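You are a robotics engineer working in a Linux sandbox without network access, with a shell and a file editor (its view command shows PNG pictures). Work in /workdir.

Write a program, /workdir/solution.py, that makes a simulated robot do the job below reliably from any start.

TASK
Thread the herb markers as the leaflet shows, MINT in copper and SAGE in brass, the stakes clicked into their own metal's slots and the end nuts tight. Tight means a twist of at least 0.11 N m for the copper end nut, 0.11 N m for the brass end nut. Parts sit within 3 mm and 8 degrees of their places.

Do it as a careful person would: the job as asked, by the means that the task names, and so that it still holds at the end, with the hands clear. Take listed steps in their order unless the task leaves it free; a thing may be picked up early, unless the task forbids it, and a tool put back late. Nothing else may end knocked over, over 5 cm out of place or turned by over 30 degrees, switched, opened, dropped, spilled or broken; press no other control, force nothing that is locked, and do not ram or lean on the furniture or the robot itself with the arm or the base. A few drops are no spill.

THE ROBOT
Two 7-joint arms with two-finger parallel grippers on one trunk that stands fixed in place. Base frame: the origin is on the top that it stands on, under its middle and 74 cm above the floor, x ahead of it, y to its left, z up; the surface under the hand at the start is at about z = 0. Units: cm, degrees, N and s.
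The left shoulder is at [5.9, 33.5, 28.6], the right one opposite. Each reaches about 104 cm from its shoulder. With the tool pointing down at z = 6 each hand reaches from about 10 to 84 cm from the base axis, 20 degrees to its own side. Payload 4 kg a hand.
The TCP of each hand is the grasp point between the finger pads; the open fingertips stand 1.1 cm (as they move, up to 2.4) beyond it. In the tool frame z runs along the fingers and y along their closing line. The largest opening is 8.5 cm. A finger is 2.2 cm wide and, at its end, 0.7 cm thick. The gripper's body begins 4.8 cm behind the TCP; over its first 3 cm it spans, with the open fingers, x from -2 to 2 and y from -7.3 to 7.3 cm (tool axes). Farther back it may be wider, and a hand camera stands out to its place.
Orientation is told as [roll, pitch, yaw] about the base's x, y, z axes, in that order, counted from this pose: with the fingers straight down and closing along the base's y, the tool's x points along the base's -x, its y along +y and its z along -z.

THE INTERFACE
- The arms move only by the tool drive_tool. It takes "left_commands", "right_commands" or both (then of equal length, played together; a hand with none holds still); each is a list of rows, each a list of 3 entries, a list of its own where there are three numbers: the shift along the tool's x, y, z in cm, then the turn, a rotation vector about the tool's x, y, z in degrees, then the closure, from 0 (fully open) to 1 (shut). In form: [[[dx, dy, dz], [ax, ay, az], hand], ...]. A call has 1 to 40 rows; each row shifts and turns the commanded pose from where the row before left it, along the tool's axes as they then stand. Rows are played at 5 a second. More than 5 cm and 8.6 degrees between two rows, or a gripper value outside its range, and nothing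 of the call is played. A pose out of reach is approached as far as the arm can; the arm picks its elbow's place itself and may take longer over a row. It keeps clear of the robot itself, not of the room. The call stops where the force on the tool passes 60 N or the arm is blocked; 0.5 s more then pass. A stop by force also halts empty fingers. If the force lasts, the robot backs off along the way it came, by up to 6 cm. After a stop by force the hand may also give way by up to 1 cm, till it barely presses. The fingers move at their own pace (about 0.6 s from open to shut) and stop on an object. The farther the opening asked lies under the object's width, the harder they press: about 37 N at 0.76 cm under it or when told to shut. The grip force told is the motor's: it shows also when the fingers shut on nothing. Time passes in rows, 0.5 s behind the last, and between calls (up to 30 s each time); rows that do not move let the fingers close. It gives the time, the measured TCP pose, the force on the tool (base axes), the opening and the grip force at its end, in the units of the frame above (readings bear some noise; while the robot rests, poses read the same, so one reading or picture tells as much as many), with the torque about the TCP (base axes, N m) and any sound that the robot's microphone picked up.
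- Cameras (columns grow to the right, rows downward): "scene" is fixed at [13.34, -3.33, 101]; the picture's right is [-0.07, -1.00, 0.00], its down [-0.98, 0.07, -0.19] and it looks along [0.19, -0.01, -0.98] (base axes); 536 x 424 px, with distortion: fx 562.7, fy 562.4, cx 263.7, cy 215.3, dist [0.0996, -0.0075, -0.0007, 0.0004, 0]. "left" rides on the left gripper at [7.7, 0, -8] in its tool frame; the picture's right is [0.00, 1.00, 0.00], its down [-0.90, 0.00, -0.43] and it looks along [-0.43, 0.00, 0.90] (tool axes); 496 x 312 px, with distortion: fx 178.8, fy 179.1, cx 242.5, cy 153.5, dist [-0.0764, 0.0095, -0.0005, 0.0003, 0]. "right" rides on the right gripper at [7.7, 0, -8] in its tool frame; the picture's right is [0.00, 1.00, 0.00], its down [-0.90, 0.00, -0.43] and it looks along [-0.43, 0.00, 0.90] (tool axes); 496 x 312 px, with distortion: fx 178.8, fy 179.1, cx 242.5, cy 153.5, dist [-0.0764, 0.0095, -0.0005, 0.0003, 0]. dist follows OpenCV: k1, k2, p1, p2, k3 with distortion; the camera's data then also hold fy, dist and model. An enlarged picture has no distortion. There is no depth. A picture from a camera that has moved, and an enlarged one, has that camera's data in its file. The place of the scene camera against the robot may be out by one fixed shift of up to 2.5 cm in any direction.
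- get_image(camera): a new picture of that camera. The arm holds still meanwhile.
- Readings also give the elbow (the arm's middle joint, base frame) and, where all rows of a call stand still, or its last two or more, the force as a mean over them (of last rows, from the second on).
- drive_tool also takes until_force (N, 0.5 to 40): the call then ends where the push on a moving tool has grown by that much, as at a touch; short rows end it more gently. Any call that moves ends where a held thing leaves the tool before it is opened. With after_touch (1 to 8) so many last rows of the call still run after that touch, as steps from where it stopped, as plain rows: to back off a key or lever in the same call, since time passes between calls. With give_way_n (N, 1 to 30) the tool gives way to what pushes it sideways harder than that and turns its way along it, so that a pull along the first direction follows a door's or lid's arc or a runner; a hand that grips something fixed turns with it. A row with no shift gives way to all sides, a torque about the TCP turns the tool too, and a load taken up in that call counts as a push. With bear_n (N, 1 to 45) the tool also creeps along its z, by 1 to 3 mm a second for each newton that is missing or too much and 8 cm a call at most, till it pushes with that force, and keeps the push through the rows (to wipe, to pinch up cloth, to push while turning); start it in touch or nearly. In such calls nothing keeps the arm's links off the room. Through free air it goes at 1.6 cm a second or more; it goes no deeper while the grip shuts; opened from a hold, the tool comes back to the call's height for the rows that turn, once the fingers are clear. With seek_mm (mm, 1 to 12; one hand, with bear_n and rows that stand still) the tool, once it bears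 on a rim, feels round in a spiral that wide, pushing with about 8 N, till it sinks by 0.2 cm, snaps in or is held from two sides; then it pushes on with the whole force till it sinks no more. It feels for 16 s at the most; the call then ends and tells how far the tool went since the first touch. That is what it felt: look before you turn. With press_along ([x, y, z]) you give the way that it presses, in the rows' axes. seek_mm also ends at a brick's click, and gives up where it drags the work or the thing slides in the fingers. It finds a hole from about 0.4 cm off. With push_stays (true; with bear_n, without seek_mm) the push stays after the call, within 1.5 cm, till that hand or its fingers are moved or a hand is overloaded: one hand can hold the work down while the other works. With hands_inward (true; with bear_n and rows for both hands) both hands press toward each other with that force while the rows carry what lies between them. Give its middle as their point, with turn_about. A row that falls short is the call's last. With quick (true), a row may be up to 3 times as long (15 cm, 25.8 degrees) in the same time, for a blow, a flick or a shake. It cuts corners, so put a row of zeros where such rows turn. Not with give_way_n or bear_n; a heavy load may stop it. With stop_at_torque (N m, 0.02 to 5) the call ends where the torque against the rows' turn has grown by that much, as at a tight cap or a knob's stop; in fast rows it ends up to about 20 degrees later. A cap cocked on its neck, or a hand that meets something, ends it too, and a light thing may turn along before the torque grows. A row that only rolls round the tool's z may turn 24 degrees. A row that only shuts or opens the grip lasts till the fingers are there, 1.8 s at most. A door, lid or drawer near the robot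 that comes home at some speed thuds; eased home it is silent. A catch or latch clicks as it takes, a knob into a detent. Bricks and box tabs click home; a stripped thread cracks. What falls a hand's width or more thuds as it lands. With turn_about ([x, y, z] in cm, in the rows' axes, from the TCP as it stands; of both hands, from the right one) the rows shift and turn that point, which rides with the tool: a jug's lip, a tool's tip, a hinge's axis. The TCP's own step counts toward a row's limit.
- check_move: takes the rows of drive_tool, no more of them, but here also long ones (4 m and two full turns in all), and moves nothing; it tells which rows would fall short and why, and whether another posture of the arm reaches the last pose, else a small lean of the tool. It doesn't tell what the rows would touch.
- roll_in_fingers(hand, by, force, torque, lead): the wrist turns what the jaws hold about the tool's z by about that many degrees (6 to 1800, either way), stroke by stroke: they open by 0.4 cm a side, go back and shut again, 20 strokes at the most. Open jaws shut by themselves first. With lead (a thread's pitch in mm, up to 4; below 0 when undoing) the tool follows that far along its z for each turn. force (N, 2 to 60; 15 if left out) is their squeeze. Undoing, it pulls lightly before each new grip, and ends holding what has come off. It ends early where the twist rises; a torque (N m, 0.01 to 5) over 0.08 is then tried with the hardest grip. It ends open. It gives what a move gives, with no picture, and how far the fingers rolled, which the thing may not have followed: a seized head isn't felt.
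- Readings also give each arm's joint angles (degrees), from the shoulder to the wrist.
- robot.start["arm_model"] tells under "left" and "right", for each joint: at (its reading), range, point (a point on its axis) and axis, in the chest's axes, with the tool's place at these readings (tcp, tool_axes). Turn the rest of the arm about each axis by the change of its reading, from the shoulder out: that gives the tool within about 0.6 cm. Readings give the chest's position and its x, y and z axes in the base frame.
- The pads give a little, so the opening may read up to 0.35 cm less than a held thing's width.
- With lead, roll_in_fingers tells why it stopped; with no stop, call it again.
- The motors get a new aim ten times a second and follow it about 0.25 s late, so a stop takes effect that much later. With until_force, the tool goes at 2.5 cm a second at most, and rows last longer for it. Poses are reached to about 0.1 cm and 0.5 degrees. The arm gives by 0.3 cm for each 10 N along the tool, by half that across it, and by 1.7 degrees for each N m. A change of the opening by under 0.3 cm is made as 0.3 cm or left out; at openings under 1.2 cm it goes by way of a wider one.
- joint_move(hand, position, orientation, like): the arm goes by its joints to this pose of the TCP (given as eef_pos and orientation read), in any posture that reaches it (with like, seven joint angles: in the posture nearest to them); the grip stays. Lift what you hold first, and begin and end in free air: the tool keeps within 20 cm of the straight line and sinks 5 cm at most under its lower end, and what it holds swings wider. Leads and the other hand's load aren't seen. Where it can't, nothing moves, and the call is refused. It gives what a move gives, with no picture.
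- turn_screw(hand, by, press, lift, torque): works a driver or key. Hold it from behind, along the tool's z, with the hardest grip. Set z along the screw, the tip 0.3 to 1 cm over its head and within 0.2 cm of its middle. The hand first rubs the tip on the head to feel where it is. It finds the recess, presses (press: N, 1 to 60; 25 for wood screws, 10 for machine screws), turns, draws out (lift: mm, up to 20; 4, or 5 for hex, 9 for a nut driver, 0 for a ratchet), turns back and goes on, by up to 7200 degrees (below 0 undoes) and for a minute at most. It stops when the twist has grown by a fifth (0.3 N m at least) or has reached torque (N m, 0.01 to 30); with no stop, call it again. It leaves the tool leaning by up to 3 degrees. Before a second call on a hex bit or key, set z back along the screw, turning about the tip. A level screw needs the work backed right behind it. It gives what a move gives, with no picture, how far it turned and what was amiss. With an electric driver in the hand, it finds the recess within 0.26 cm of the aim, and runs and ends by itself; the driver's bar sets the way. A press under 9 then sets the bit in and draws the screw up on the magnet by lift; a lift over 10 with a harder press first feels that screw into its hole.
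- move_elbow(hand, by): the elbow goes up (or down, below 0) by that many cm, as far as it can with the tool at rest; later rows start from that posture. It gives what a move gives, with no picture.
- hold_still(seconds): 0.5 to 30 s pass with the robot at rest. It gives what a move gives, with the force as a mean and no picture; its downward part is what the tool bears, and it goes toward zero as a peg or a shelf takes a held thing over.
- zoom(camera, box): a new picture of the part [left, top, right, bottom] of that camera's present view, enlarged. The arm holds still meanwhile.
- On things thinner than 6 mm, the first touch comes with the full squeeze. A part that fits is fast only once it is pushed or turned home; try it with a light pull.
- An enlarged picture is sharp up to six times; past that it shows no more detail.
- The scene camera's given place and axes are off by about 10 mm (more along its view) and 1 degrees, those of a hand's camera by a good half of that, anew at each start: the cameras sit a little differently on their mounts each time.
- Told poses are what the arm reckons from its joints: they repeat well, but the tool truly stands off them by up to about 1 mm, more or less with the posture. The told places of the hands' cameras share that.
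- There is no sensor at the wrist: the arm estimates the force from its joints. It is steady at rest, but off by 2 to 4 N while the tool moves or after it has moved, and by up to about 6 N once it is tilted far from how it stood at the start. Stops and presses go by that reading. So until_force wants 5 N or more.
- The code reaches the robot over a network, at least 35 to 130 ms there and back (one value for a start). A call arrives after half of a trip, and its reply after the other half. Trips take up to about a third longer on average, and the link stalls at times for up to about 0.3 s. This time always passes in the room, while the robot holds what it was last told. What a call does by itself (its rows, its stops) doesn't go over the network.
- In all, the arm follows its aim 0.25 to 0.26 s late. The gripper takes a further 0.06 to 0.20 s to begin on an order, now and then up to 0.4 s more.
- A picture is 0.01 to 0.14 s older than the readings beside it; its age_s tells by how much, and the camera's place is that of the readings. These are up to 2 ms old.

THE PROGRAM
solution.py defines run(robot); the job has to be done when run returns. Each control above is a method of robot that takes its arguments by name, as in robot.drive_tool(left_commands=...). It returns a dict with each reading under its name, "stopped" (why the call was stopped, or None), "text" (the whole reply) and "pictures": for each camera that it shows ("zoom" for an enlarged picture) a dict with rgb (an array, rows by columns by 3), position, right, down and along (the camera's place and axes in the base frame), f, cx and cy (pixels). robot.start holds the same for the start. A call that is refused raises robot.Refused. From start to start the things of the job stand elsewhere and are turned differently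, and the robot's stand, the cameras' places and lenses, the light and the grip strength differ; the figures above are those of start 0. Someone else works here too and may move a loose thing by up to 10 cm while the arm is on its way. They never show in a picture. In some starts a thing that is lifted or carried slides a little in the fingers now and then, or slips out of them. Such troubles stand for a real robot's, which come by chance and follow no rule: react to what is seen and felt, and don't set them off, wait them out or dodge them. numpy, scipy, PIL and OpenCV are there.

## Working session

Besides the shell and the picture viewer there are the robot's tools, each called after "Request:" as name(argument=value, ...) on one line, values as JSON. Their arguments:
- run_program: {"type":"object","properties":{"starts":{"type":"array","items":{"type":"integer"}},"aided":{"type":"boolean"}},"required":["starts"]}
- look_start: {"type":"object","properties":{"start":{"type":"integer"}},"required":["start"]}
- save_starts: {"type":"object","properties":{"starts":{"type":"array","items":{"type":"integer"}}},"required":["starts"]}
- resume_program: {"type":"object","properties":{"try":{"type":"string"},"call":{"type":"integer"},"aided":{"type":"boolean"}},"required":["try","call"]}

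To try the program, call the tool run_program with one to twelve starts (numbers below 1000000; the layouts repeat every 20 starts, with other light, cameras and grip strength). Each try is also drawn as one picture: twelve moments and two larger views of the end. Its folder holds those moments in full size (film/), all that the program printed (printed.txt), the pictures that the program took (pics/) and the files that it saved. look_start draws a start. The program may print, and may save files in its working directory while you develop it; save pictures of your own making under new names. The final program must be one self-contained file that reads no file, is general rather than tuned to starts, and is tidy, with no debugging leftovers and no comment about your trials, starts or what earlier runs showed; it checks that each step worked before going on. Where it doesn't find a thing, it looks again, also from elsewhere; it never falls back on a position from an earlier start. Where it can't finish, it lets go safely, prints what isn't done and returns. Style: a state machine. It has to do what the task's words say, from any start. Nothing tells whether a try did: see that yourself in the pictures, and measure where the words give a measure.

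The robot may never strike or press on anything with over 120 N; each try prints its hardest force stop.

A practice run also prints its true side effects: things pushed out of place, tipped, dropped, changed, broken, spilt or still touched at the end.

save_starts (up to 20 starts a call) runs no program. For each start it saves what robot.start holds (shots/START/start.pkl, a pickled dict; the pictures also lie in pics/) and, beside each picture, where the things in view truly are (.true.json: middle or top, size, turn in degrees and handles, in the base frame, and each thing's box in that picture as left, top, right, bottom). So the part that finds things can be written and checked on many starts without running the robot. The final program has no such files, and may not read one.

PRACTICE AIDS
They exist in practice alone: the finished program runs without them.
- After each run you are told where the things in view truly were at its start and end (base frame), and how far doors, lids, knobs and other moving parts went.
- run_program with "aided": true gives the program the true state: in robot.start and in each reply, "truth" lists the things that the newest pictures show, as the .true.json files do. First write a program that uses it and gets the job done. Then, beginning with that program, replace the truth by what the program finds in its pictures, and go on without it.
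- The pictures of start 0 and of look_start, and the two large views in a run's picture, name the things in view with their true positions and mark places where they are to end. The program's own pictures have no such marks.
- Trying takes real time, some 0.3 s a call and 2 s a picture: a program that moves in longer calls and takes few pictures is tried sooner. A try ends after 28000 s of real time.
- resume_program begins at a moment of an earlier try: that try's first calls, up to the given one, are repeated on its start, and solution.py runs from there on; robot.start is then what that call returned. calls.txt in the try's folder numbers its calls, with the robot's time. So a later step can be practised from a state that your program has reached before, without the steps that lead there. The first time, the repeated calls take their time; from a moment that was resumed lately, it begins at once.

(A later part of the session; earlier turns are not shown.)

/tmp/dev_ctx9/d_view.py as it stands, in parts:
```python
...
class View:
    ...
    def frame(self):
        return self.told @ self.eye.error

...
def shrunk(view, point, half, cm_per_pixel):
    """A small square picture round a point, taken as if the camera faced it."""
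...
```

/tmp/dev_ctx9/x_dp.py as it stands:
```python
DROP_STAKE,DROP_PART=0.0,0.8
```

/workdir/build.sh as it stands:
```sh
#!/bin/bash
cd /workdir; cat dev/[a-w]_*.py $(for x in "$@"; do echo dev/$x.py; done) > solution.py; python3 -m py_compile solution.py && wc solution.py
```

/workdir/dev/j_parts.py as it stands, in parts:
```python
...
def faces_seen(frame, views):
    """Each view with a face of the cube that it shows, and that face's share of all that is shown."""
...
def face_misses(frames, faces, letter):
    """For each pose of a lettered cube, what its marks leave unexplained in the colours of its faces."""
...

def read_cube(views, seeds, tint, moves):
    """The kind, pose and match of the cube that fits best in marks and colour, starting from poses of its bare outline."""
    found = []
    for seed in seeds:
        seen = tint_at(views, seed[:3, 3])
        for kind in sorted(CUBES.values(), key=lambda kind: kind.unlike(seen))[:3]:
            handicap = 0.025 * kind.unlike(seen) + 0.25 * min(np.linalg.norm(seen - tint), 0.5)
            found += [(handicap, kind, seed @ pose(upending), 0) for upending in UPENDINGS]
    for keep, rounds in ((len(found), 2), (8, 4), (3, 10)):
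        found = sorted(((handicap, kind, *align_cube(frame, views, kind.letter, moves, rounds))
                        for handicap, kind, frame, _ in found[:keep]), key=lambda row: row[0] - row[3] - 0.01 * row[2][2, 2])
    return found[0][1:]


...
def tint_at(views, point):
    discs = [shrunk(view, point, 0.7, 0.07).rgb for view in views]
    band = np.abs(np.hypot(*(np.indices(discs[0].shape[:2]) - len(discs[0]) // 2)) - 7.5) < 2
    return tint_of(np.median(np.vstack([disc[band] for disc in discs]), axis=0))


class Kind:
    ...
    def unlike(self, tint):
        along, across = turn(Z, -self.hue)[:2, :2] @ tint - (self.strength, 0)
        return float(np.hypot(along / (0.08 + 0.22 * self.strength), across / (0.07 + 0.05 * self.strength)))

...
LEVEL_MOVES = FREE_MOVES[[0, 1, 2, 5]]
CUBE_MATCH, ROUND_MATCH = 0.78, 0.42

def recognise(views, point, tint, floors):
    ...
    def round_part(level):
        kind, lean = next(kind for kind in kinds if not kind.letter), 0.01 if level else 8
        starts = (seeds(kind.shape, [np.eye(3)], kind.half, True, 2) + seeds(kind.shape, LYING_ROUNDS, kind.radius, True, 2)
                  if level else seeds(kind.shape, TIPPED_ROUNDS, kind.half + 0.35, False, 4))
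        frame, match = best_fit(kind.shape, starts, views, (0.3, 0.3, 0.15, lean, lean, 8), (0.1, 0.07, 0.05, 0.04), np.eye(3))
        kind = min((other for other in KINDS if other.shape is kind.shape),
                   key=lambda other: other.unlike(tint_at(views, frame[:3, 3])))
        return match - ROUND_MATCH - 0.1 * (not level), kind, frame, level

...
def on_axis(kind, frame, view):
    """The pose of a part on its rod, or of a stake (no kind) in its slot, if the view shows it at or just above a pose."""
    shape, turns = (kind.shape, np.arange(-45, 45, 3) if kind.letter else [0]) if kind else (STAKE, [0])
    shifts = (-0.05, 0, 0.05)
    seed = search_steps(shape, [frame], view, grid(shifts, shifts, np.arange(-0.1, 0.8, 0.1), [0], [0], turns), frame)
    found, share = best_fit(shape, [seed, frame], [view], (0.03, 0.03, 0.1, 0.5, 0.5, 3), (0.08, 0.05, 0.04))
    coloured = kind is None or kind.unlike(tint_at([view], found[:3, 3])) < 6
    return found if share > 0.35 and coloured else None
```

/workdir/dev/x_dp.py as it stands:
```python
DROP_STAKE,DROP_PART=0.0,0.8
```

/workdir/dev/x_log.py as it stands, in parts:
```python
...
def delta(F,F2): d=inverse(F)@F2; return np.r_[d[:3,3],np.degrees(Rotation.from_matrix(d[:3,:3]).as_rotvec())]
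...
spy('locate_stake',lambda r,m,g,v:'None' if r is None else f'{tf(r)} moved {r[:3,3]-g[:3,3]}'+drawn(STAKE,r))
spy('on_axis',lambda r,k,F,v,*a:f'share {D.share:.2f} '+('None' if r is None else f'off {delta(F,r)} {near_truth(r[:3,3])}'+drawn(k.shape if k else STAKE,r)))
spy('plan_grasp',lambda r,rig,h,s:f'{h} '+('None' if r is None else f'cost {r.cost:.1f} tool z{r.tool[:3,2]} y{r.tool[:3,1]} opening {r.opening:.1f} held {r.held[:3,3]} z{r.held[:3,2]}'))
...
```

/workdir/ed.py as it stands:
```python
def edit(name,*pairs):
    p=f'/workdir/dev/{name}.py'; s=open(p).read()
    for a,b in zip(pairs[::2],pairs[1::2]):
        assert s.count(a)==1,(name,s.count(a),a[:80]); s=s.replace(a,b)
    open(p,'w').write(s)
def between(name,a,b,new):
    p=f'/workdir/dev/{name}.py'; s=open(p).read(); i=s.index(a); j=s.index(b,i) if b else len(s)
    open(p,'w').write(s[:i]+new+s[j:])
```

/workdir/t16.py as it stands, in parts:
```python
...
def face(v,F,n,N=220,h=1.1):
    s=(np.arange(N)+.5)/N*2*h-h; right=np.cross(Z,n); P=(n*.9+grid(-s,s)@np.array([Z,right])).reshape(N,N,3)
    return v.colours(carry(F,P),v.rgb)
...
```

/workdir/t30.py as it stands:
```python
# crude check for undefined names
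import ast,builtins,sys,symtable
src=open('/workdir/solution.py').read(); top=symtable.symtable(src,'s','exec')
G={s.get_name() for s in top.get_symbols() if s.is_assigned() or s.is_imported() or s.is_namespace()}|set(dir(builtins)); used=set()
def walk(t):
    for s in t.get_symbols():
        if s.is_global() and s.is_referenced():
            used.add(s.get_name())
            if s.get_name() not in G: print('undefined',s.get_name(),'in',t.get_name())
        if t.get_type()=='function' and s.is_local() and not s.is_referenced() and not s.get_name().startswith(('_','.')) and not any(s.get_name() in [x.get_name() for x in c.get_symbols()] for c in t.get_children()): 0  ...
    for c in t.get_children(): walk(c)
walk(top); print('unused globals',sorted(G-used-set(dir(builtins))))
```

View /workdir/v/m.png

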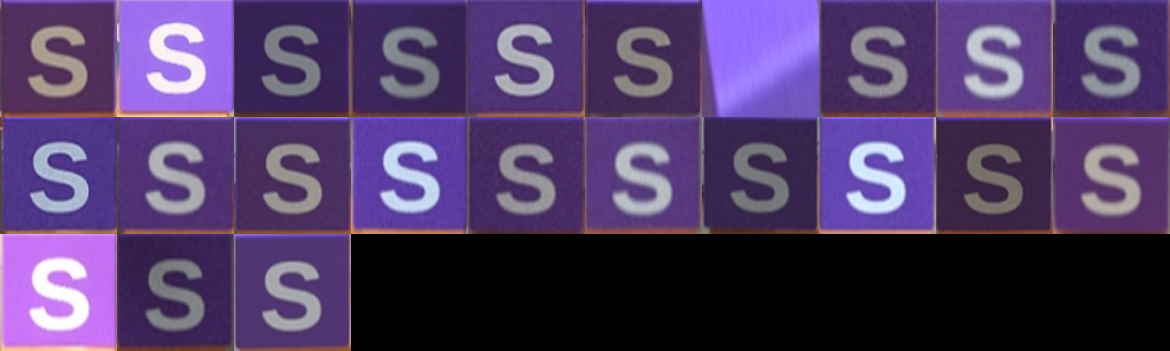

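```bash
cd /workdir; python3 - <<'EOF'
from ed import *
edit('j_parts','''    coloured = kind is None or kind.unlike(tint_at([view], found[:3, 3])) < 6
    return found if share > 0.35 and coloured else None
''','''    if kind and kind.letter:
        return found if share > OUTLINE_MATCH and letter_match(kind.letter, found, view) > 0.7 else None
    return found if share > OUTLINE_MATCH else None
''','''def read_cube(''','''def letter_match(letter, frame, view):
    """How well the sides of an upright cube show a letter."""
    sides = [face for face in faces_seen(frame, [shrunk(view, frame[:3, 3], 3.0, 0.04)]) if face[1] < 4]
    return 1 - (face_misses(frame[None], sides, letter) ** 2).sum() / max(sum(face[2] for face in sides), 1e-6)


def read_cube(''','CUBE_MATCH, ROUND_MATCH = 0.78, 0.42','CUBE_MATCH, OUTLINE_MATCH = 0.78, 0.42','match - ROUND_MATCH','match - OUTLINE_MATCH')
edit('x_log','''f'off {delta(F,r)} {near''','''f'letter {k and k.letter and round(letter_match(k.letter,r,v),2)} off {delta(F,r)} {near''')
EOF
./build.sh x_log x_drop x_dp; python3 t30.py; sed -n '/def on_axis/,/^$/p' dev/j_parts.py
```

```text
  2569  15692 133116 solution.py
unused globals ['Step', '_', '_travel', 'pattern', 'run']
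def on_axis(kind, frame, view):
    """The pose of a part on its rod, or of a stake (no kind) in its slot, if the view shows it at or just above a pose."""
    shape, turns = (kind.shape, np.arange(-45, 45, 3) if kind.letter else [0]) if kind else (STAKE, [0])
    shifts = (-0.05, 0, 0.05)
    seed = search_steps(shape, [frame], view, grid(shifts, shifts, np.arange(-0.1, 0.8, 0.1), [0], [0], turns), frame)
    found, share = best_fit(shape, [seed, frame], [view], (0.03, 0.03, 0.1, 0.5, 0.5, 3), (0.08, 0.05, 0.04))
    if kind and kind.letter:
        return found if share > OUTLINE_MATCH and letter_match(kind.letter, found, view) > 0.7 else None
    return found if share > OUTLINE_MATCH else None
```

```bash
cd /workdir; echo "DROP_STAKE,DROP_PART=0.0,0.45" > dev/x_dp.py; ./build.sh x_log x_drop x_dp
```

```text
  2569  15692 133117 solution.py
```

Request:
run_program(starts=[100,101,102,103,104,105,106,107,109], aided=true)

```text
start 100: the program ran to its end; ended at 1436 s after 610 calls; force stops 0; side effects: none; picture: runs/029_start100/film.png
truly, at the start (base frame, cm): threading jig middle [38.7, -6.2, 3.7], turned 1.0 degrees; round glass bead middle [48.5, -35.2, 1.4], turned 125.0 degrees; teal letter bead middle [38.1, 18.9, 1.7], turned 172.0 degrees; pink letter bead middle [31.5, 16.4, 1.7], turned 53.0 degrees; yellow letter bead middle [33.8, 6.4, 1.3], turned 43.0 degrees; red letter bead middle [28.1, 22.8, 1.7], turned 85.0 degrees; round glass bead middle [37.9, -18.6, 0.6], turned -98.0 degrees; blue letter bead middle [46.9, 6.8, 0.9], turned 118.0 degrees; green letter bead middle [32.1, 11.6, 1.7], turned -154.0 degrees; orange letter bead middle [36.8, 15.0, 1.7], turned -122.0 degrees; purple letter bead middle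 [34.5, 27.4, 1.7], turned 97.0 degrees; copper marker stake middle [38.0, -23.5, 2.8], turned -90.0 degrees; copper end nut middle [43.4, -18.7, 0.9], turned -30.0 degrees; brass marker stake middle [38.0, -29.0, 2.8], turned -90.0 degrees; brass end nut middle [25.5, -29.9, 0.9], turned 120.0 degrees; grey letter bead middle [42.4, 10.7, 1.7], turned -80.0 degrees
truly, at the end (base frame, cm): threading jig middle [38.8, -6.2, 3.7], turned 1.0 degrees; round glass bead middle [34.2, -6.3, 9.2], turned 176.0 degrees; teal letter bead middle [34.3, -6.4, 10.7], turned -179.0 degrees; pink letter bead middle [34.3, -6.4, 12.5], turned -89.0 degrees; yellow letter bead middle [34.3, -6.3, 14.3], turned 92.0 degrees; red letter bead middle [34.2, -6.4, 16.1], turned 92.0 degrees; round glass bead middle [43.3, -6.2, 9.2], turned 145.0 degrees; blue letter bead middle [43.3, -6.2, 10.7], turned 92.0 degrees; green letter bead middle [43.3, -6.2, 12.5], turned -89.0 degrees; orange letter bead middle [43.3, -6.2, 14.3], turned -89.0 degrees; purple letter bead middle [43.2, -6.2, 16.1], turned 1.0 degrees; copper marker stake middle [34.3, -6.3, 9.5], turned 0.0 degrees; copper end nut middle [34.3, -6.3, 17.9], turned -91.0 degrees; brass marker stake middle [43.3, -6.2, 9.5], turned 1.0 degrees; brass end nut middle [43.3, -6.2, 17.9], turned 86.0 degrees; teal t-shirt middle [43.0, -53.7, 3.2], its own corners (two of the hem, then the upper outer ends) [[43.5, -61.6, 0.1], [42.6, -54.4, 0.1], [52.8, -48.7, 0.1], [35.3, -59.2, 0.1]], the middle of its top edge [45.2, -45.3, 0.5], 20% lying open
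THREAD: forced drop
THREAD: forced drop
THREAD: forced drop
THREAD: forced drop
THREAD: forced drop
THREAD: forced drop
THREAD: forced drop

start 101: the program ran to its end; ended at 2291 s after 1052 calls; force stops 0; side effects: none; picture: runs/029_start101/film.png
truly, at the start (base frame, cm): threading jig middle [27.6, -6.2, 3.7], turned 82.0 degrees; round glass bead middle [21.2, -33.1, 1.4], turned 96.0 degrees; teal letter bead middle [22.9, 29.2, 1.7], turned 6.0 degrees; pink letter bead middle [29.2, 10.3, 1.7], turned -99.0 degrees; yellow letter bead middle [20.7, 13.2, 1.7], turned -41.0 degrees; red letter bead middle [15.1, 29.5, 0.9], turned 77.0 degrees; round glass bead middle [21.1, -18.6, 0.6], turned 133.0 degrees; blue letter bead middle [32.3, 24.9, 1.7], turned 2.0 degrees; green letter bead middle [27.4, 19.3, 1.7], turned 120.0 degrees; orange letter bead middle [18.1, 21.5, 1.7], turned -6.0 degrees; purple letter bead middle [37.3, 23.1, 1.2], turned 24.0 degrees; copper marker stake middle [28.0, -23.5, 2.8], turned -90.0 degrees; copper end nut middle [35.5, -33.6, 1.7], turned -143.0 degrees; brass marker stake middle [28.0, -29.0, 2.8], turned -90.0 degrees; brass end nut middle [25.6, -38.4, 1.7], turned -51.0 degrees; leaflet middle [52.4, 4.5, 13.3], turned -89.0 degrees
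truly, at the end (base frame, cm): threading jig middle [27.6, -6.2, 3.7], turned 82.0 degrees; round glass bead middle [27.1, -10.6, 9.2], turned 6.0 degrees; teal letter bead middle [27.0, -10.6, 10.7], turned -97.0 degrees; pink letter bead middle [27.0, -10.6, 12.5], turned -7.0 degrees; yellow letter bead middle [27.0, -10.6, 14.3], turned -6.0 degrees; red letter bead middle [27.0, -10.7, 16.1], turned 84.0 degrees; round glass bead middle [28.3, -1.8, 9.2], turned 72.0 degrees; blue letter bead middle [28.3, -1.7, 10.7], turned -6.0 degrees; green letter bead middle [28.2, -1.8, 12.5], turned 83.0 degrees; orange letter bead middle [28.2, -1.8, 14.3], turned 84.0 degrees; purple letter bead middle [28.3, -1.7, 16.1], turned -7.0 degrees; copper marker stake middle [27.0, -10.7, 9.5], turned 83.0 degrees; copper end nut middle [59.8, -19.8, 0.9], turned -150.0 degrees; brass marker stake middle [28.2, -1.8, 9.5], turned 82.0 degrees; brass end nut middle [25.6, -38.4, 1.7], turned -51.0 degrees; purple cloth middle [41.8, 43.3, 1.6], its own corners [[38.3, 54.5, 0.1], [32.9, 41.1, 1.3], [39.1, 27.6, 2.2], [52.8, 45.7, 0.1]], 37% lying open
SET_DOWN: forced drop
THREAD: forced drop
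THREAD: forced drop
SET_DOWN: forced drop
THREAD: forced drop
FIND_PART: the left arm finds no pose for its next move
FIND_PART: the left arm finds no pose for its next move
FIND_PART: the left arm finds no pose for its next move
FIND_PART: the left arm finds no pose for its next move
FIND_PART: the left arm finds no pose for its next move
FIND_PART: the left arm finds no pose for its next move
FIND_PART: the left arm finds no pose for its next move
FIND_PART: the left arm finds no pose for its next move
FIND_PART: the left arm finds no pose for its next move
Nothing is to be found for: copper end nut on the copper stake
Not done: copper end nut on the copper stake
Not done: brass end nut on the brass stake

start 102: the program ran to its end; ended at 1888 s after 809 calls; force stops 0; side effects: none; picture: runs/029_start102/film.png
truly, at the start (base frame, cm): threading jig middle [23.5, -5.4, 3.7], turned -136.0 degrees; round glass bead middle [18.8, -33.2, 1.4], turned 25.0 degrees; teal letter bead middle [33.6, 20.0, 0.9], turned 70.0 degrees; pink letter bead middle [20.2, 19.5, 1.7], turned -95.0 degrees; yellow letter bead middle [28.5, 25.7, 1.7], turned -163.0 degrees; red letter bead middle [25.2, 21.1, 1.7], turned -96.0 degrees; round glass bead middle [16.7, -39.8, 1.4], turned -180.0 degrees; blue letter bead middle [13.6, 10.0, 1.7], turned -137.0 degrees; green letter bead middle [24.1, 30.9, 1.2], turned -161.0 degrees; orange letter bead middle [22.0, 14.9, 1.7], turned -117.0 degrees; purple letter bead middle [11.7, 13.6, 0.9], turned -4.0 degrees; copper marker stake middle [23.0, -23.5, 2.8], turned -90.0 degrees; copper end nut middle [20.8, -38.3, 1.7], turned 6.0 degrees; brass marker stake middle [23.0, -29.0, 2.8], turned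 -90.0 degrees; brass end nut middle [21.1, -18.0, 0.8], turned -11.0 degrees; leaflet middle [46.8, -0.1, 13.3], turned -90.0 degrees
truly, at the end (base frame, cm): threading jig middle [23.4, -5.4, 3.7], turned -137.0 degrees; round glass bead middle [20.1, -8.5, 9.2], turned 140.0 degrees; teal letter bead middle [26.7, -2.4, 10.7], turned 134.0 degrees; pink letter bead middle [26.7, -2.4, 12.5], turned -46.0 degrees; yellow letter bead middle [26.7, -2.4, 14.3], turned -136.0 degrees; red letter bead middle [26.7, -2.4, 16.1], turned -47.0 degrees; round glass bead middle [26.7, -2.4, 9.2], turned -76.0 degrees; blue letter bead middle [20.1, -8.4, 10.7], turned -136.0 degrees; green letter bead middle [20.1, -8.4, 12.5], turned 134.0 degrees; orange letter bead middle [20.1, -8.5, 14.3], turned -137.0 degrees; purple letter bead middle [20.2, -8.4, 16.1], turned -47.0 degrees; copper marker stake middle [26.7, -2.3, 9.5], turned 43.0 degrees; copper end nut middle [26.7, -2.3, 17.9], turned 135.0 degrees; brass marker stake middle [20.1, -8.5, 9.5], turned 43.0 degrees; brass end nut middle [20.1, -8.5, 17.9], turned -157.0 degrees; purple cloth middle [36.8, 43.3, 1.6], its own corners [[33.3, 54.5, 0.1], [27.9, 41.1, 1.3], [34.1, 27.6, 2.2], [47.8, 45.7, 0.1]], 37% lying open
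SET_DOWN: forced drop
SET_DOWN: forced drop
THREAD: forced drop
SET_DOWN: forced drop
SET_DOWN: forced drop

start 103: the program ran to its end; ended at 1446 s after 673 calls; force stops 0; side effects: none; picture: runs/029_start103/film.png
truly, at the start (base frame, cm): threading jig middle [30.3, 0.3, 3.7], turned 54.0 degrees; round glass bead middle [42.3, -36.2, 0.6], turned 81.0 degrees; teal letter bead middle [39.4, 25.6, 1.7], turned -124.0 degrees; pink letter bead middle [20.9, 28.4, 0.9], turned -100.0 degrees; yellow letter bead middle [33.9, 30.0, 1.7], turned -174.0 degrees; red letter bead middle [25.4, 19.5, 1.7], turned -17.0 degrees; round glass bead middle [26.0, -36.4, 0.6], turned -95.0 degrees; blue letter bead middle [26.5, 15.2, 1.7], turned 168.0 degrees; green letter bead middle [35.1, 36.7, 0.9], turned 177.0 degrees; orange letter bead middle [25.3, 36.1, 0.9], turned 155.0 degrees; purple letter bead middle [32.5, 21.2, 1.7], turned -51.0 degrees; copper marker stake middle [33.0, -18.5, 2.8], turned -90.0 degrees; copper end nut middle [24.0, -29.9, 1.7], turned -153.0 degrees; brass marker stake middle [33.0, -24.0, 2.8], turned -90.0 degrees; brass end nut middle [24.3, -13.6, 0.9], turned -146.0 degrees; white letter bead middle [37.4, 20.9, 1.7], turned -87.0 degrees
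truly, at the end (base frame, cm): threading jig middle [30.3, 0.3, 3.7], turned 54.0 degrees; round glass bead middle [32.9, 4.0, 9.2], turned 129.0 degrees; teal letter bead middle [27.5, -3.3, 10.7], turned 55.0 degrees; pink letter bead middle [27.5, -3.3, 12.5], turned 55.0 degrees; yellow letter bead middle [27.6, -3.4, 14.3], turned 145.0 degrees; red letter bead middle [25.4, 19.5, 1.7], turned -17.0 degrees; round glass bead middle [27.7, -3.3, 9.2], turned 16.0 degrees; blue letter bead middle [33.0, 4.0, 10.7], turned -124.0 degrees; green letter bead middle [33.0, 3.9, 12.5], turned 145.0 degrees; orange letter bead middle [33.0, 3.9, 14.3], turned 55.0 degrees; purple letter bead middle [3.3, 4.8, 0.9], turned 99.0 degrees; copper marker stake middle [27.6, -3.3, 9.5], turned 55.0 degrees; copper end nut middle [24.0, -29.9, 1.7], turned -153.0 degrees; brass marker stake middle [32.9, 4.0, 9.5], turned 53.0 degrees; brass end nut middle [24.3, -13.6, 0.9], turned -146.0 degrees; teal t-shirt middle [38.0, -48.7, 3.2], its own corners (two of the hem, then the upper outer ends) [[38.5, -56.6, 0.1], [37.6, -49.4, 0.1], [47.8, -43.7, 0.1], [30.3, -54.2, 0.1]], the middle of its top edge [40.2, -40.3, 0.5], 20% lying open
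THREAD: forced drop
THREAD: forced drop
Nothing is to be found for: S bead on the brass stake
Not done: S bead on the brass stake
Not done: M bead on the copper stake
Not done: copper end nut on the copper stake
Not done: brass end nut on the brass stake

start 104: the program ran to its end; ended at 1558 s after 702 calls; force stops 0; side effects: none; picture: runs/029_start104/film.png
truly, at the start (base frame, cm): threading jig middle [29.8, -10.8, 3.7], turned 164.0 degrees; round glass bead middle [16.1, -23.7, 0.6], turned 12.0 degrees; teal letter bead middle [37.1, 6.6, 0.9], turned -100.0 degrees; pink letter bead middle [26.9, 10.7, 1.7], turned -98.0 degrees; yellow letter bead middle [37.4, 17.9, 0.9], turned 31.0 degrees; red letter bead middle [26.9, 16.4, 1.7], turned -109.0 degrees; round glass bead middle [23.8, -34.5, 1.4], turned -112.0 degrees; blue letter bead middle [21.2, 10.5, 1.7], turned -6.0 degrees; green letter bead middle [20.1, 27.3, 1.7], turned -26.0 degrees; orange letter bead middle [16.9, 11.1, 1.3], turned 49.0 degrees; purple letter bead middle [17.2, 19.2, 1.4], turned -139.0 degrees; copper marker stake middle [28.3, -25.2, 2.8], turned -90.0 degrees; copper end nut middle [34.3, -41.2, 1.7], turned -32.0 degrees; brass marker stake middle [28.3, -30.7, 2.8], turned -90.0 degrees; brass end nut middle [43.0, -34.7, 0.8], turned -145.0 degrees; leaflet middle [52.0, -6.1, 13.3], turned -91.0 degrees
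truly, at the end (base frame, cm): threading jig middle [29.7, -10.8, 3.7], turned 164.0 degrees; round glass bead middle [34.0, -12.0, 9.2], turned 79.0 degrees; teal letter bead middle [34.1, -12.0, 10.7], turned -104.0 degrees; pink letter bead middle [34.1, -12.0, 12.5], turned -105.0 degrees; yellow letter bead middle [34.1, -12.0, 14.3], turned -15.0 degrees; red letter bead middle [34.1, -12.0, 16.1], turned -106.0 degrees; round glass bead middle [25.4, -9.5, 9.2], turned -72.0 degrees; blue letter bead middle [25.4, -9.6, 10.7], turned -13.0 degrees; green letter bead middle [25.4, -9.6, 12.5], turned -14.0 degrees; orange letter bead middle [25.4, -9.6, 14.3], turned 166.0 degrees; purple letter bead middle [25.4, -9.6, 16.1], turned -105.0 degrees; copper marker stake middle [34.0, -12.0, 9.5], turned -16.0 degrees; copper end nut middle [34.0, -12.0, 17.9], turned 30.0 degrees; brass marker stake middle [25.4, -9.6, 9.5], turned -13.0 degrees; brass end nut middle [25.4, -9.6, 17.9], turned -71.0 degrees; purple cloth middle [41.8, 43.3, 1.6], its own corners [[38.3, 54.5, 0.1], [32.9, 41.1, 1.3], [39.1, 27.6, 2.2], [52.8, 45.7, 0.1]], 37% lying open
THREAD: forced drop
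CHECK: not to be seen: T bead on the copper stake
PICK_PART: the T bead is not where it was
THREAD: forced drop
THREAD: forced drop

start 105: the program ran to its end; ended at 1594 s after 775 calls; force stops 0; side effects: none; picture: runs/029_start105/film.png
truly, at the start (base frame, cm): threading jig middle [25.1, -1.9, 3.7], turned -52.0 degrees; round glass bead middle [18.4, -27.7, 1.4], turned -69.0 degrees; teal letter bead middle [28.6, 32.6, 1.7], turned 36.0 degrees; pink letter bead middle [23.7, 34.0, 1.7], turned 62.0 degrees; yellow letter bead middle [24.4, 14.7, 1.7], turned -157.0 degrees; red letter bead middle [38.1, 16.5, 0.9], turned -71.0 degrees; round glass bead middle [15.6, -15.9, 0.9], turned 90.0 degrees; blue letter bead middle [17.5, 11.2, 0.9], turned -144.0 degrees; green letter bead middle [16.4, 19.5, 0.9], turned -62.0 degrees; orange letter bead middle [20.9, 23.7, 1.7], turned 125.0 degrees; purple letter bead middle [19.4, 14.9, 1.7], turned -108.0 degrees; copper marker stake middle [28.0, -18.5, 2.8], turned -90.0 degrees; copper end nut middle [29.2, -36.6, 0.8], turned -177.0 degrees; brass marker stake middle [28.0, -24.0, 2.8], turned -90.0 degrees; brass end nut middle [22.0, -33.4, 1.7], turned 75.0 degrees; leaflet middle [51.9, 1.6, 13.3], turned -91.0 degrees
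truly, at the end (base frame, cm): threading jig middle [25.1, -1.9, 3.7], turned -52.0 degrees; round glass bead middle [27.9, -5.4, 9.2], turned -178.0 degrees; teal letter bead middle [22.4, 1.7, 10.7], turned -52.0 degrees; pink letter bead middle [22.4, 1.8, 12.5], turned 38.0 degrees; yellow letter bead middle [22.4, 1.7, 14.3], turned 129.0 degrees; red letter bead middle [22.5, 1.7, 16.1], turned -51.0 degrees; round glass bead middle [22.4, 1.7, 9.2], turned -166.0 degrees; blue letter bead middle [27.9, -5.4, 10.7], turned 39.0 degrees; green letter bead middle [28.0, -5.4, 12.5], turned -51.0 degrees; orange letter bead middle [27.9, -5.4, 14.3], turned -141.0 degrees; purple letter bead middle [27.9, -5.4, 16.1], turned -141.0 degrees; copper marker stake middle [22.4, 1.7, 9.5], turned -51.0 degrees; copper end nut middle [28.9, -42.5, 0.8], turned -176.0 degrees; brass marker stake middle [27.9, -5.4, 9.5], turned -52.0 degrees; brass end nut middle [22.0, -33.4, 1.7], turned 75.0 degrees; teal t-shirt middle [33.0, -48.7, 3.2], its own corners (two of the hem, then the upper outer ends) [[33.5, -56.6, 0.1], [32.6, -49.4, 0.1], [42.8, -43.7, 0.1], [25.3, -54.2, 0.1]], the middle of its top edge [35.2, -40.3, 0.5], 20% lying open
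SET_DOWN: forced drop
THREAD: forced drop
SET_DOWN: forced drop
SET_DOWN: forced drop
THREAD: forced drop
THREAD: forced drop
CHECK: not to be seen: S bead on the brass stake
SET_DOWN: forced drop
PICK_PART: there is no way to grasp the copper end nut
PICK_PART: there is no way to grasp the copper end nut
PICK_PART: there is no way to grasp the copper end nut
PICK_PART: there is no way to grasp the copper end nut
PICK_PART: there is no way to grasp the copper end nut
PICK_PART: there is no way to grasp the copper end nut
PICK_PART: there is no way to grasp the copper end nut
PICK_PART: there is no way to grasp the copper end nut
PICK_PART: there is no way to grasp the copper end nut
PICK_PART: there is no way to grasp the copper end nut
PICK_PART: there is no way to grasp the copper end nut
PICK_PART: there is no way to grasp the copper end nut
Not done: copper end nut on the copper stake
Not done: brass end nut on the brass stake

start 106: the program ran to its end; ended at 2236 s after 905 calls; force stops 0; side effects: none; picture: runs/029_start106/film.png
truly, at the start (base frame, cm): threading jig middle [35.1, -7.4, 3.7], turned -97.0 degrees; round glass bead middle [34.7, -39.4, 1.4], turned -30.0 degrees; teal letter bead middle [31.4, 26.1, 1.7], turned -123.0 degrees; pink letter bead middle [21.7, 14.7, 0.9], turned 72.0 degrees; yellow letter bead middle [42.9, 10.8, 0.9], turned -80.0 degrees; red letter bead middle [31.4, 5.5, 0.9], turned -33.0 degrees; blue letter bead middle [25.3, 6.3, 0.9], turned -170.0 degrees; green letter bead middle [34.6, 31.0, 0.9], turned -56.0 degrees; orange letter bead middle [24.2, 28.6, 1.7], turned 155.0 degrees; purple letter bead middle [25.7, 13.9, 1.7], turned 1.0 degrees; copper marker stake middle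 [33.0, -23.5, 2.8], turned -90.0 degrees; copper end nut middle [30.0, -32.4, 1.7], turned -75.0 degrees; brass marker stake middle [33.0, -29.0, 2.8], turned -90.0 degrees; brass end nut middle [42.1, -39.9, 1.7], turned -104.0 degrees; leaflet middle [56.1, 0.9, 13.3], turned -91.0 degrees; grey letter bead middle [37.4, 10.7, 1.7], turned -80.0 degrees
truly, at the end (base frame, cm): threading jig middle [35.1, -7.4, 3.7], turned -97.0 degrees; round glass bead middle [34.5, -11.8, 9.2], turned -25.0 degrees; teal letter bead middle [35.7, -2.9, 10.7], turned -7.0 degrees; pink letter bead middle [35.7, -2.9, 12.5], turned 83.0 degrees; yellow letter bead middle [35.6, -2.9, 14.3], turned -7.0 degrees; red letter bead middle [35.7, -3.0, 16.1], turned -97.0 degrees; round glass bead middle [35.7, -2.9, 9.2], turned -128.0 degrees; blue letter bead middle [34.5, -11.8, 10.7], turned 175.0 degrees; green letter bead middle [34.6, -11.8, 12.5], turned -95.0 degrees; orange letter bead middle [34.5, -11.8, 14.3], turned 174.0 degrees; purple letter bead middle [34.5, -11.8, 16.1], turned -8.0 degrees; copper marker stake middle [35.7, -2.9, 9.5], turned 83.0 degrees; copper end nut middle [35.7, -2.9, 17.9], turned 95.0 degrees; brass marker stake middle [34.5, -11.9, 9.5], turned 86.0 degrees; brass end nut middle [36.5, -11.9, 8.3], turned 41.0 degrees; purple cloth middle [46.7, 43.4, 1.6], its own corners [[43.3, 54.6, 0.1], [37.9, 41.1, 1.3], [44.1, 27.6, 2.2], [57.8, 45.7, 0.1]], 37% lying open
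THREAD: forced drop
THREAD: forced drop
CHECK: not to be seen: T bead on the copper stake
SET_DOWN: forced drop
THREAD: forced drop
THREAD: forced drop
CHECK: not to be seen: brass end nut on the brass stake
PICK_PART: there is no way to grasp the brass end nut
PICK_PART: there is no way to grasp the brass end nut
PICK_PART: there is no way to grasp the brass end nut
PICK_PART: there is no way to grasp the brass end nut
PICK_PART: there is no way to grasp the brass end nut
PICK_PART: the brass end nut is not where it was
PICK_PART: there is no way to grasp the brass end nut
PICK_PART: there is no way to grasp the brass end nut
PICK_PART: there is no way to grasp the brass end nut
PICK_PART: there is no way to grasp the brass end nut
PICK_PART: the brass end nut is not where it was
Not done: brass end nut on the brass stake

start 107: the program ran to its end; ended at 1765 s after 810 calls; force stops 0; side effects: none; picture: runs/029_start107/film.png
truly, at the start (base frame, cm): threading jig middle [39.2, 0.6, 3.7], turned -156.0 degrees; round glass bead middle [43.8, -13.9, 0.6], turned 57.0 degrees; teal letter bead middle [45.7, 24.4, 1.7], turned -138.0 degrees; pink letter bead middle [26.6, 21.3, 0.9], turned 84.0 degrees; yellow letter bead middle [31.7, 15.8, 1.7], turned -78.0 degrees; red letter bead middle [27.6, 13.3, 1.4], turned -122.0 degrees; round glass bead middle [35.4, -15.0, 0.9], turned 177.0 degrees; blue letter bead middle [39.3, 9.8, 0.9], turned 13.0 degrees; green letter bead middle [38.7, 29.6, 1.7], turned -166.0 degrees; orange letter bead middle [34.5, 22.6, 1.7], turned 17.0 degrees; purple letter bead middle [34.6, 32.9, 1.7], turned 88.0 degrees; copper marker stake middle [38.6, -19.4, 2.8], turned -90.0 degrees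; copper end nut middle [26.2, -18.3, 0.9], turned -3.0 degrees; brass marker stake middle [38.6, -24.9, 2.8], turned -90.0 degrees; brass end nut middle [42.5, -28.9, 1.7], turned 168.0 degrees; leaflet middle [62.4, -6.6, 13.3], turned -87.0 degrees
truly, at the end (base frame, cm): threading jig middle [39.2, 0.6, 3.7], turned -156.0 degrees; round glass bead middle [35.2, -1.2, 9.2], turned 54.0 degrees; teal letter bead middle [43.4, 2.5, 10.7], turned 25.0 degrees; pink letter bead middle [43.4, 2.4, 12.5], turned 24.0 degrees; yellow letter bead middle [43.4, 2.5, 14.3], turned -66.0 degrees; red letter bead middle [43.4, 2.5, 16.1], turned -66.0 degrees; round glass bead middle [43.3, 2.4, 9.2], turned 109.0 degrees; blue letter bead middle [35.1, -1.2, 10.7], turned 114.0 degrees; green letter bead middle [35.1, -1.3, 12.5], turned -155.0 degrees; orange letter bead middle [35.2, -1.2, 14.3], turned -66.0 degrees; purple letter bead middle [35.2, -1.2, 16.1], turned 24.0 degrees; copper marker stake middle [43.4, 2.4, 9.5], turned 24.0 degrees; copper end nut middle [43.4, 2.4, 17.9], turned 76.0 degrees; brass marker stake middle [35.1, -1.2, 9.5], turned 25.0 degrees; brass end nut middle [35.1, -1.2, 17.9], turned 26.0 degrees; teal t-shirt middle [43.0, -48.7, 3.2], its own corners (two of the hem, then the upper outer ends) [[43.5, -56.6, 0.1], [42.6, -49.4, 0.1], [52.8, -43.7, 0.1], [35.3, -54.2, 0.1]], the middle of its top edge [45.2, -40.3, 0.5], 20% lying open
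THREAD: forced drop
CHECK: not to be seen: glass bead on the brass stake
SET_DOWN: forced drop
THREAD: forced drop
CHECK: not to be seen: T bead on the copper stake
THREAD: forced drop
SET_DOWN: forced drop
THREAD: forced drop
THREAD: forced drop
THREAD: forced drop

start 109: the program ran to its end; ended at 1049 s after 411 calls; force stops 0; side effects: none; picture: runs/029_start109/film.png
truly, at the start (base frame, cm): threading jig middle [28.9, -2.1, 3.7], turned -19.0 degrees; round glass bead middle [17.3, -19.3, 1.0], turned -178.0 degrees; pink letter bead middle [23.3, 28.4, 1.7], turned -91.0 degrees; yellow letter bead middle [18.3, 16.1, 1.7], turned 53.0 degrees; red letter bead middle [16.7, 20.0, 1.2], turned 0.0 degrees; round glass bead middle [39.3, -41.1, 0.6], turned 166.0 degrees; blue letter bead middle [27.8, 12.6, 1.7], turned 16.0 degrees; green letter bead middle [28.3, 16.3, 1.7], turned 27.0 degrees; orange letter bead middle [23.8, 22.7, 1.7], turned 26.0 degrees; purple letter bead middle [22.2, 17.1, 1.7], turned -36.0 degrees; copper marker stake middle [28.0, -23.5, 2.8], turned -90.0 degrees; copper end nut middle [28.4, -37.9, 1.7], turned 14.0 degrees; brass marker stake middle [28.0, -29.0, 2.8], turned -90.0 degrees; brass end nut middle [23.0, -33.1, 1.7], turned 116.0 degrees; leaflet middle [53.1, -7.7, 13.3], turned -90.0 degrees; green bead board middle [27.9, -30.0, 1.3], turned -90.0 degrees
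truly, at the end (base frame, cm): threading jig middle [28.9, -2.1, 3.7], turned -19.0 degrees; round glass bead middle [24.7, -0.7, 9.2], turned -59.0 degrees; teal letter bead middle [16.5, 28.6, 1.2], turned 126.0 degrees; pink letter bead middle [23.3, 28.4, 1.7], turned -91.0 degrees; yellow letter bead middle [18.3, 16.1, 1.7], turned 53.0 degrees; red letter bead middle [16.7, 20.0, 1.2], turned 0.0 degrees; round glass bead middle [39.3, -41.1, 0.6], turned 166.0 degrees; blue letter bead middle [27.8, 12.6, 1.7], turned 16.0 degrees; green letter bead middle [28.3, 16.3, 1.7], turned 27.0 degrees; orange letter bead middle [23.8, 22.7, 1.7], turned 26.0 degrees; purple letter bead middle [22.2, 17.1, 1.7], turned -36.0 degrees; copper marker stake middle [24.6, -0.7, 9.5], turned -19.0 degrees; copper end nut middle [28.4, -37.9, 1.7], turned 14.0 degrees; brass marker stake middle [33.1, -3.6, 9.5], turned -20.0 degrees; brass end nut middle [23.0, -33.1, 1.7], turned 116.0 degrees; purple cloth middle [41.7, 43.4, 1.6], its own corners [[38.3, 54.6, 0.1], [32.9, 41.1, 1.3], [39.1, 27.6, 2.2], [52.8, 45.7, 0.1]], 37% lying open
THREAD: forced drop
Nothing is to be found for: glass bead on the brass stake
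Not done: glass bead on the brass stake
Not done: E bead on the brass stake
Not done: T bead on the copper stake
Not done: G bead on the brass stake
Not done: N bead on the copper stake
Not done: A bead on the brass stake
Not done: I bead on the copper stake
Not done: S bead on the brass stake
Not done: M bead on the copper stake
Not done: copper end nut on the copper stake
Not done: brass end nut on the brass stake
```

```bash
cd /workdir; grep -n "take_in\|recognise\|FORCED\|SETBACK\|plan_grasp" runs/029_start109/trace.txt | cut -c1-360 | head -30; grep -c "" runs/029_start109/trace.txt
```

```text
46:    take_in: stakes {} spots (37,40 co) (36,-1 O ) (34,41 S ) (34,43 co) (33,45 R ) (33,47 N ) (32,11 R ) (32,16 O ) (28,16 G ) (28,12 E ) (24,23 A ) (23,29 N ) (23,4 R ) (22,17 S ) (18,16 br) (17,28 T ) (17,20 M )
47:    take_in: stakes {'copper': array([ 25.86, -23.53,   2.59]), 'brass': array([ 25.89, -29.02,   2.91])} spots (37,40 co) (36,-1 O ) (34,41 S ) (34,43 co) (33,45 R ) (33,47 N ) (32,11 R ) (32,16 O ) (28,16 G ) (28,12 E ) (24,23 A ) (23,29 N ) (23,4 R ) (22,17 S ) (18,16 br) (17,28 T ) (17,20 M ) (39,-41 br) (30,-47 gl) (28,-38 co) (23,-33 br) (21,-26 gl)
48:    take_in: stakes {'copper': array([ 25.86, -23.53,   2.59]), 'brass': array([ 25.89, -29.02,   2.91])} spots (37,40 co) (36,-1 O ) (34,41 S ) (34,43 co) (33,45 R ) (33,47 N ) (32,11 R ) (32,16 O ) (28,16 G ) (28,12 E ) (23,29 N ) (23,4 R ) (22,17 S ) (18,16 br) (17,28 T ) (17,20 M ) (39,-41 br) (30,-47 gl) (28,-38 co) (23,-33 br) (21,-26 gl) (17,-19 gl
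189:    recognise: [ 30.06 -47.32   0.9 ] floors [0.0] -> None [truth copper end nut err [ 1.66 -9.42 -0.8 ] yaw 14.0]
193:    take_in: stakes {} spots (37,40 co) (36,-1 O ) (34,41 S ) (34,43 co) (33,45 R ) (33,47 N ) (32,11 R ) (32,16 O ) (28,16 G ) (28,12 E ) (23,29 N ) (23,4 R ) (22,17 S ) (18,16 br) (17,28 T ) (17,20 M ) (39,-41 br) (28,-38 co) (23,-33 br) (17,-19 gl) (24,23 A ) (18,16 I ) (37,-7 co)
200:    recognise: [32.27 15.76  1.7 ] floors [0.8] -> O bead [32.35 15.94  1.65] z[0. 0. 1.] head 3.5 level True [truth green letter bead err [ 4.05 -0.36 -0.05] yaw 27.0]
206:    recognise: [28.26 16.21  1.7 ] floors [0.8] -> G bead [28.33 16.35  1.51] z[0. 0. 1.] head 26.8 level True [truth green letter bead err [ 0.03  0.05 -0.19] yaw 27.0]
212:    recognise: [32.42 10.56  1.7 ] floors [0.8] -> R bead [32.4  10.73  1.59] z[0. 0. 1.] head 11.3 level True [truth grey letter bead err [-0.    0.03 -0.11] yaw -80.0]
218:    take_in: stakes {} spots (37,40 co) (36,-1 O ) (34,41 S ) (34,43 co) (33,45 R ) (33,47 N ) (32,11 R !) (32,16 O !) (28,16 G !) (28,12 E ) (23,29 N ) (23,4 R ) (22,17 S ) (18,16 br) (17,28 T ) (17,20 M ) (39,-41 br) (28,-38 co) (23,-33 br) (17,-19 gl) (24,23 A ) (18,16 I ) (37,-7 co)
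224:    recognise: [ 17.41 -19.38   1.7 ] floors [0.0, 0.8] -> glass bead [ 17.33 -19.22   0.95] z[-0.1   0.57  0.81] head 1.5 level False [truth round glass bead err [ 0.03  0.08 -0.05] yaw -178.0]
227:    plan_grasp: right cost 1.7 tool z[ 0.09 -0.57 -0.82] y[-0.99 -0.17  0.  ] opening 3.4 held [0.   0.   2.31] z[-0.01 -0.   -1.  ]
240:  FORCED DROP glass bead on the copper stake at [ 19.03 -11.29  12.81] z[0.03 0.39 0.92] head -33.0
244:  SETBACK forced drop
250:    take_in: stakes {} spots (37,40 co) (36,-1 O ) (34,41 S ) (34,43 co) (33,45 R ) (33,47 N ) (32,11 R !) (32,16 O !) (28,16 G !) (28,12 E ) (23,29 N ) (23,4 R ) (22,17 S ) (17,28 T ) (17,20 M ) (39,-41 br) (28,-38 co) (23,-33 br) (24,23 A ) (18,16 I ) (37,-7 co) (21,-19 gl)
256:    recognise: [ 21.23 -18.67   1.7 ] floors [0.0, 0.8] -> glass bead [ 21.32 -18.73   0.86] z[-0.16  0.99  0.  ] head 9.2 level True [truth round glass bead err [ 0.02  0.07 -0.04] yaw 9.0]
259:    plan_grasp: right cost 7.8 tool z[ 0.05 -0.34 -0.94] y[ 0.99  0.16 -0.  ] opening 3.4 held [-0.4   0.    2.31] z[ 0.94 -0.   -0.34]
285:    recognise: [ 30.02 -15.98   0.92] floors [0.0] -> glass bead [ 30.17 -16.24   0.72] z[0. 0. 1.] head 0.0 level True [truth round glass bead err [ 0.07 -0.04  0.12] yaw -36.0]
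289:    plan_grasp: right cost 0.2 tool z[-0. -0. -1.] y[ 0.5   0.87 -0.  ] opening 3.4 held [0.   0.   2.11] z[-0.  0. -1.]
330:    take_in: stakes {} spots (37,40 co) (36,-1 O ) (34,41 S ) (34,43 co) (33,45 R ) (33,47 N ) (32,11 R !) (32,16 O !) (28,16 G !) (28,12 E ) (23,29 N ) (23,4 R ) (22,17 S ) (17,28 T ) (17,20 M ) (39,-41 br) (28,-38 co) (23,-33 br) (37,-7 co) (24,23 co) (18,16 br) (25,1 co)
337:    take_in: stakes {} spots (37,40 co) (36,-1 O ) (34,41 S ) (34,43 co) (33,45 R ) (33,47 N ) (32,11 R !) (32,16 O !) (28,16 G !) (28,12 E ) (23,29 N ) (23,4 R ) (22,17 S ) (17,28 T ) (17,20 M ) (39,-41 br) (28,-38 co) (23,-33 br) (37,-7 co) (24,23 co) (18,16 br) (25,1 co) (42,-46 br) (30,-47 gl) (26,-2 co) (22,-1 co)
343:    recognise: [ 30.21 -47.32   0.9 ] floors [0.0] -> None [truth copper end nut err [ 1.81 -9.42 -0.8 ] yaw 14.0]
350:    recognise: [ 30.21 -47.32   0.9 ] floors [0.0] -> None [truth teal t-shirt err [-2.79  6.38 -2.3 ] yaw None]
358:    take_in: stakes {} spots (37,40 co) (36,-1 O ) (34,41 S ) (34,43 co) (33,45 R ) (33,47 N ) (32,11 R !) (32,16 O !) (28,16 G !) (28,12 E ) (23,29 N ) (23,4 R ) (22,17 S ) (17,28 T ) (17,20 M ) (39,-41 br) (28,-38 co) (23,-33 br) (37,-7 co) (18,16 br) (25,1 co) (42,-46 br) (30,-47 gl) (26,-2 co) (22,-1 co) (24,23 A ) (18,16 I )
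364:    recognise: [22.64  4.13  0.9 ] floors [0.0] -> None [truth threading jig err [-6.26  6.23 -2.8 ] yaw -19.0]
373:    recognise: [ 39.11 -40.79   1.7 ] floors [0.0, 0.8] -> brass end nut [ 39.32 -41.09   0.87] z[0. 0. 1.] head -0.0 level True [truth round glass bead err [0.02 0.01 0.27] yaw 166.0]
382:    recognise: [36.41 -0.71  0.9 ] floors [0.0] -> None [truth threading jig err [ 7.51  1.39 -2.8 ] yaw -19.0]
389:    take_in: stakes {} spots (37,40 co) (36,-1 O ) (34,41 S ) (34,43 co) (33,45 R ) (33,47 N ) (32,11 R !) (32,16 O !) (28,16 G !) (28,12 E ) (23,29 N ) (23,4 R ) (22,17 S ) (17,28 T ) (17,20 M ) (39,-41 br!) (28,-38 co) (23,-33 br) (37,-7 co) (18,16 br) (25,1 co) (42,-46 br) (30,-47 gl) (26,-2 co) (22,-1 co) (24,23 A )
396:    recognise: [ 41.86 -46.41   0.9 ] floors [0.0] -> None [truth round glass bead err [ 2.56 -5.31  0.3 ] yaw 166.0]
405:    recognise: [32.93 45.    0.9 ] floors [0.0] -> None [truth purple cloth err [-8.77  1.6  -0.7 ] yaw None]
413:    take_in: stakes {} spots (37,40 co) (36,-1 O ) (34,41 S ) (34,43 co) (33,45 R ) (33,47 N ) (32,11 R !) (32,16 O !) (28,16 G !) (28,12 E ) (23,29 N ) (23,4 R ) (22,17 S ) (17,28 T ) (17,20 M ) (39,-41 br!) (28,-38 co) (23,-33 br) (37,-7 co) (25,1 co) (42,-46 br) (30,-47 gl) (26,-2 co) (22,-1 co) (24,23 A ) (18,16 I )
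655
```

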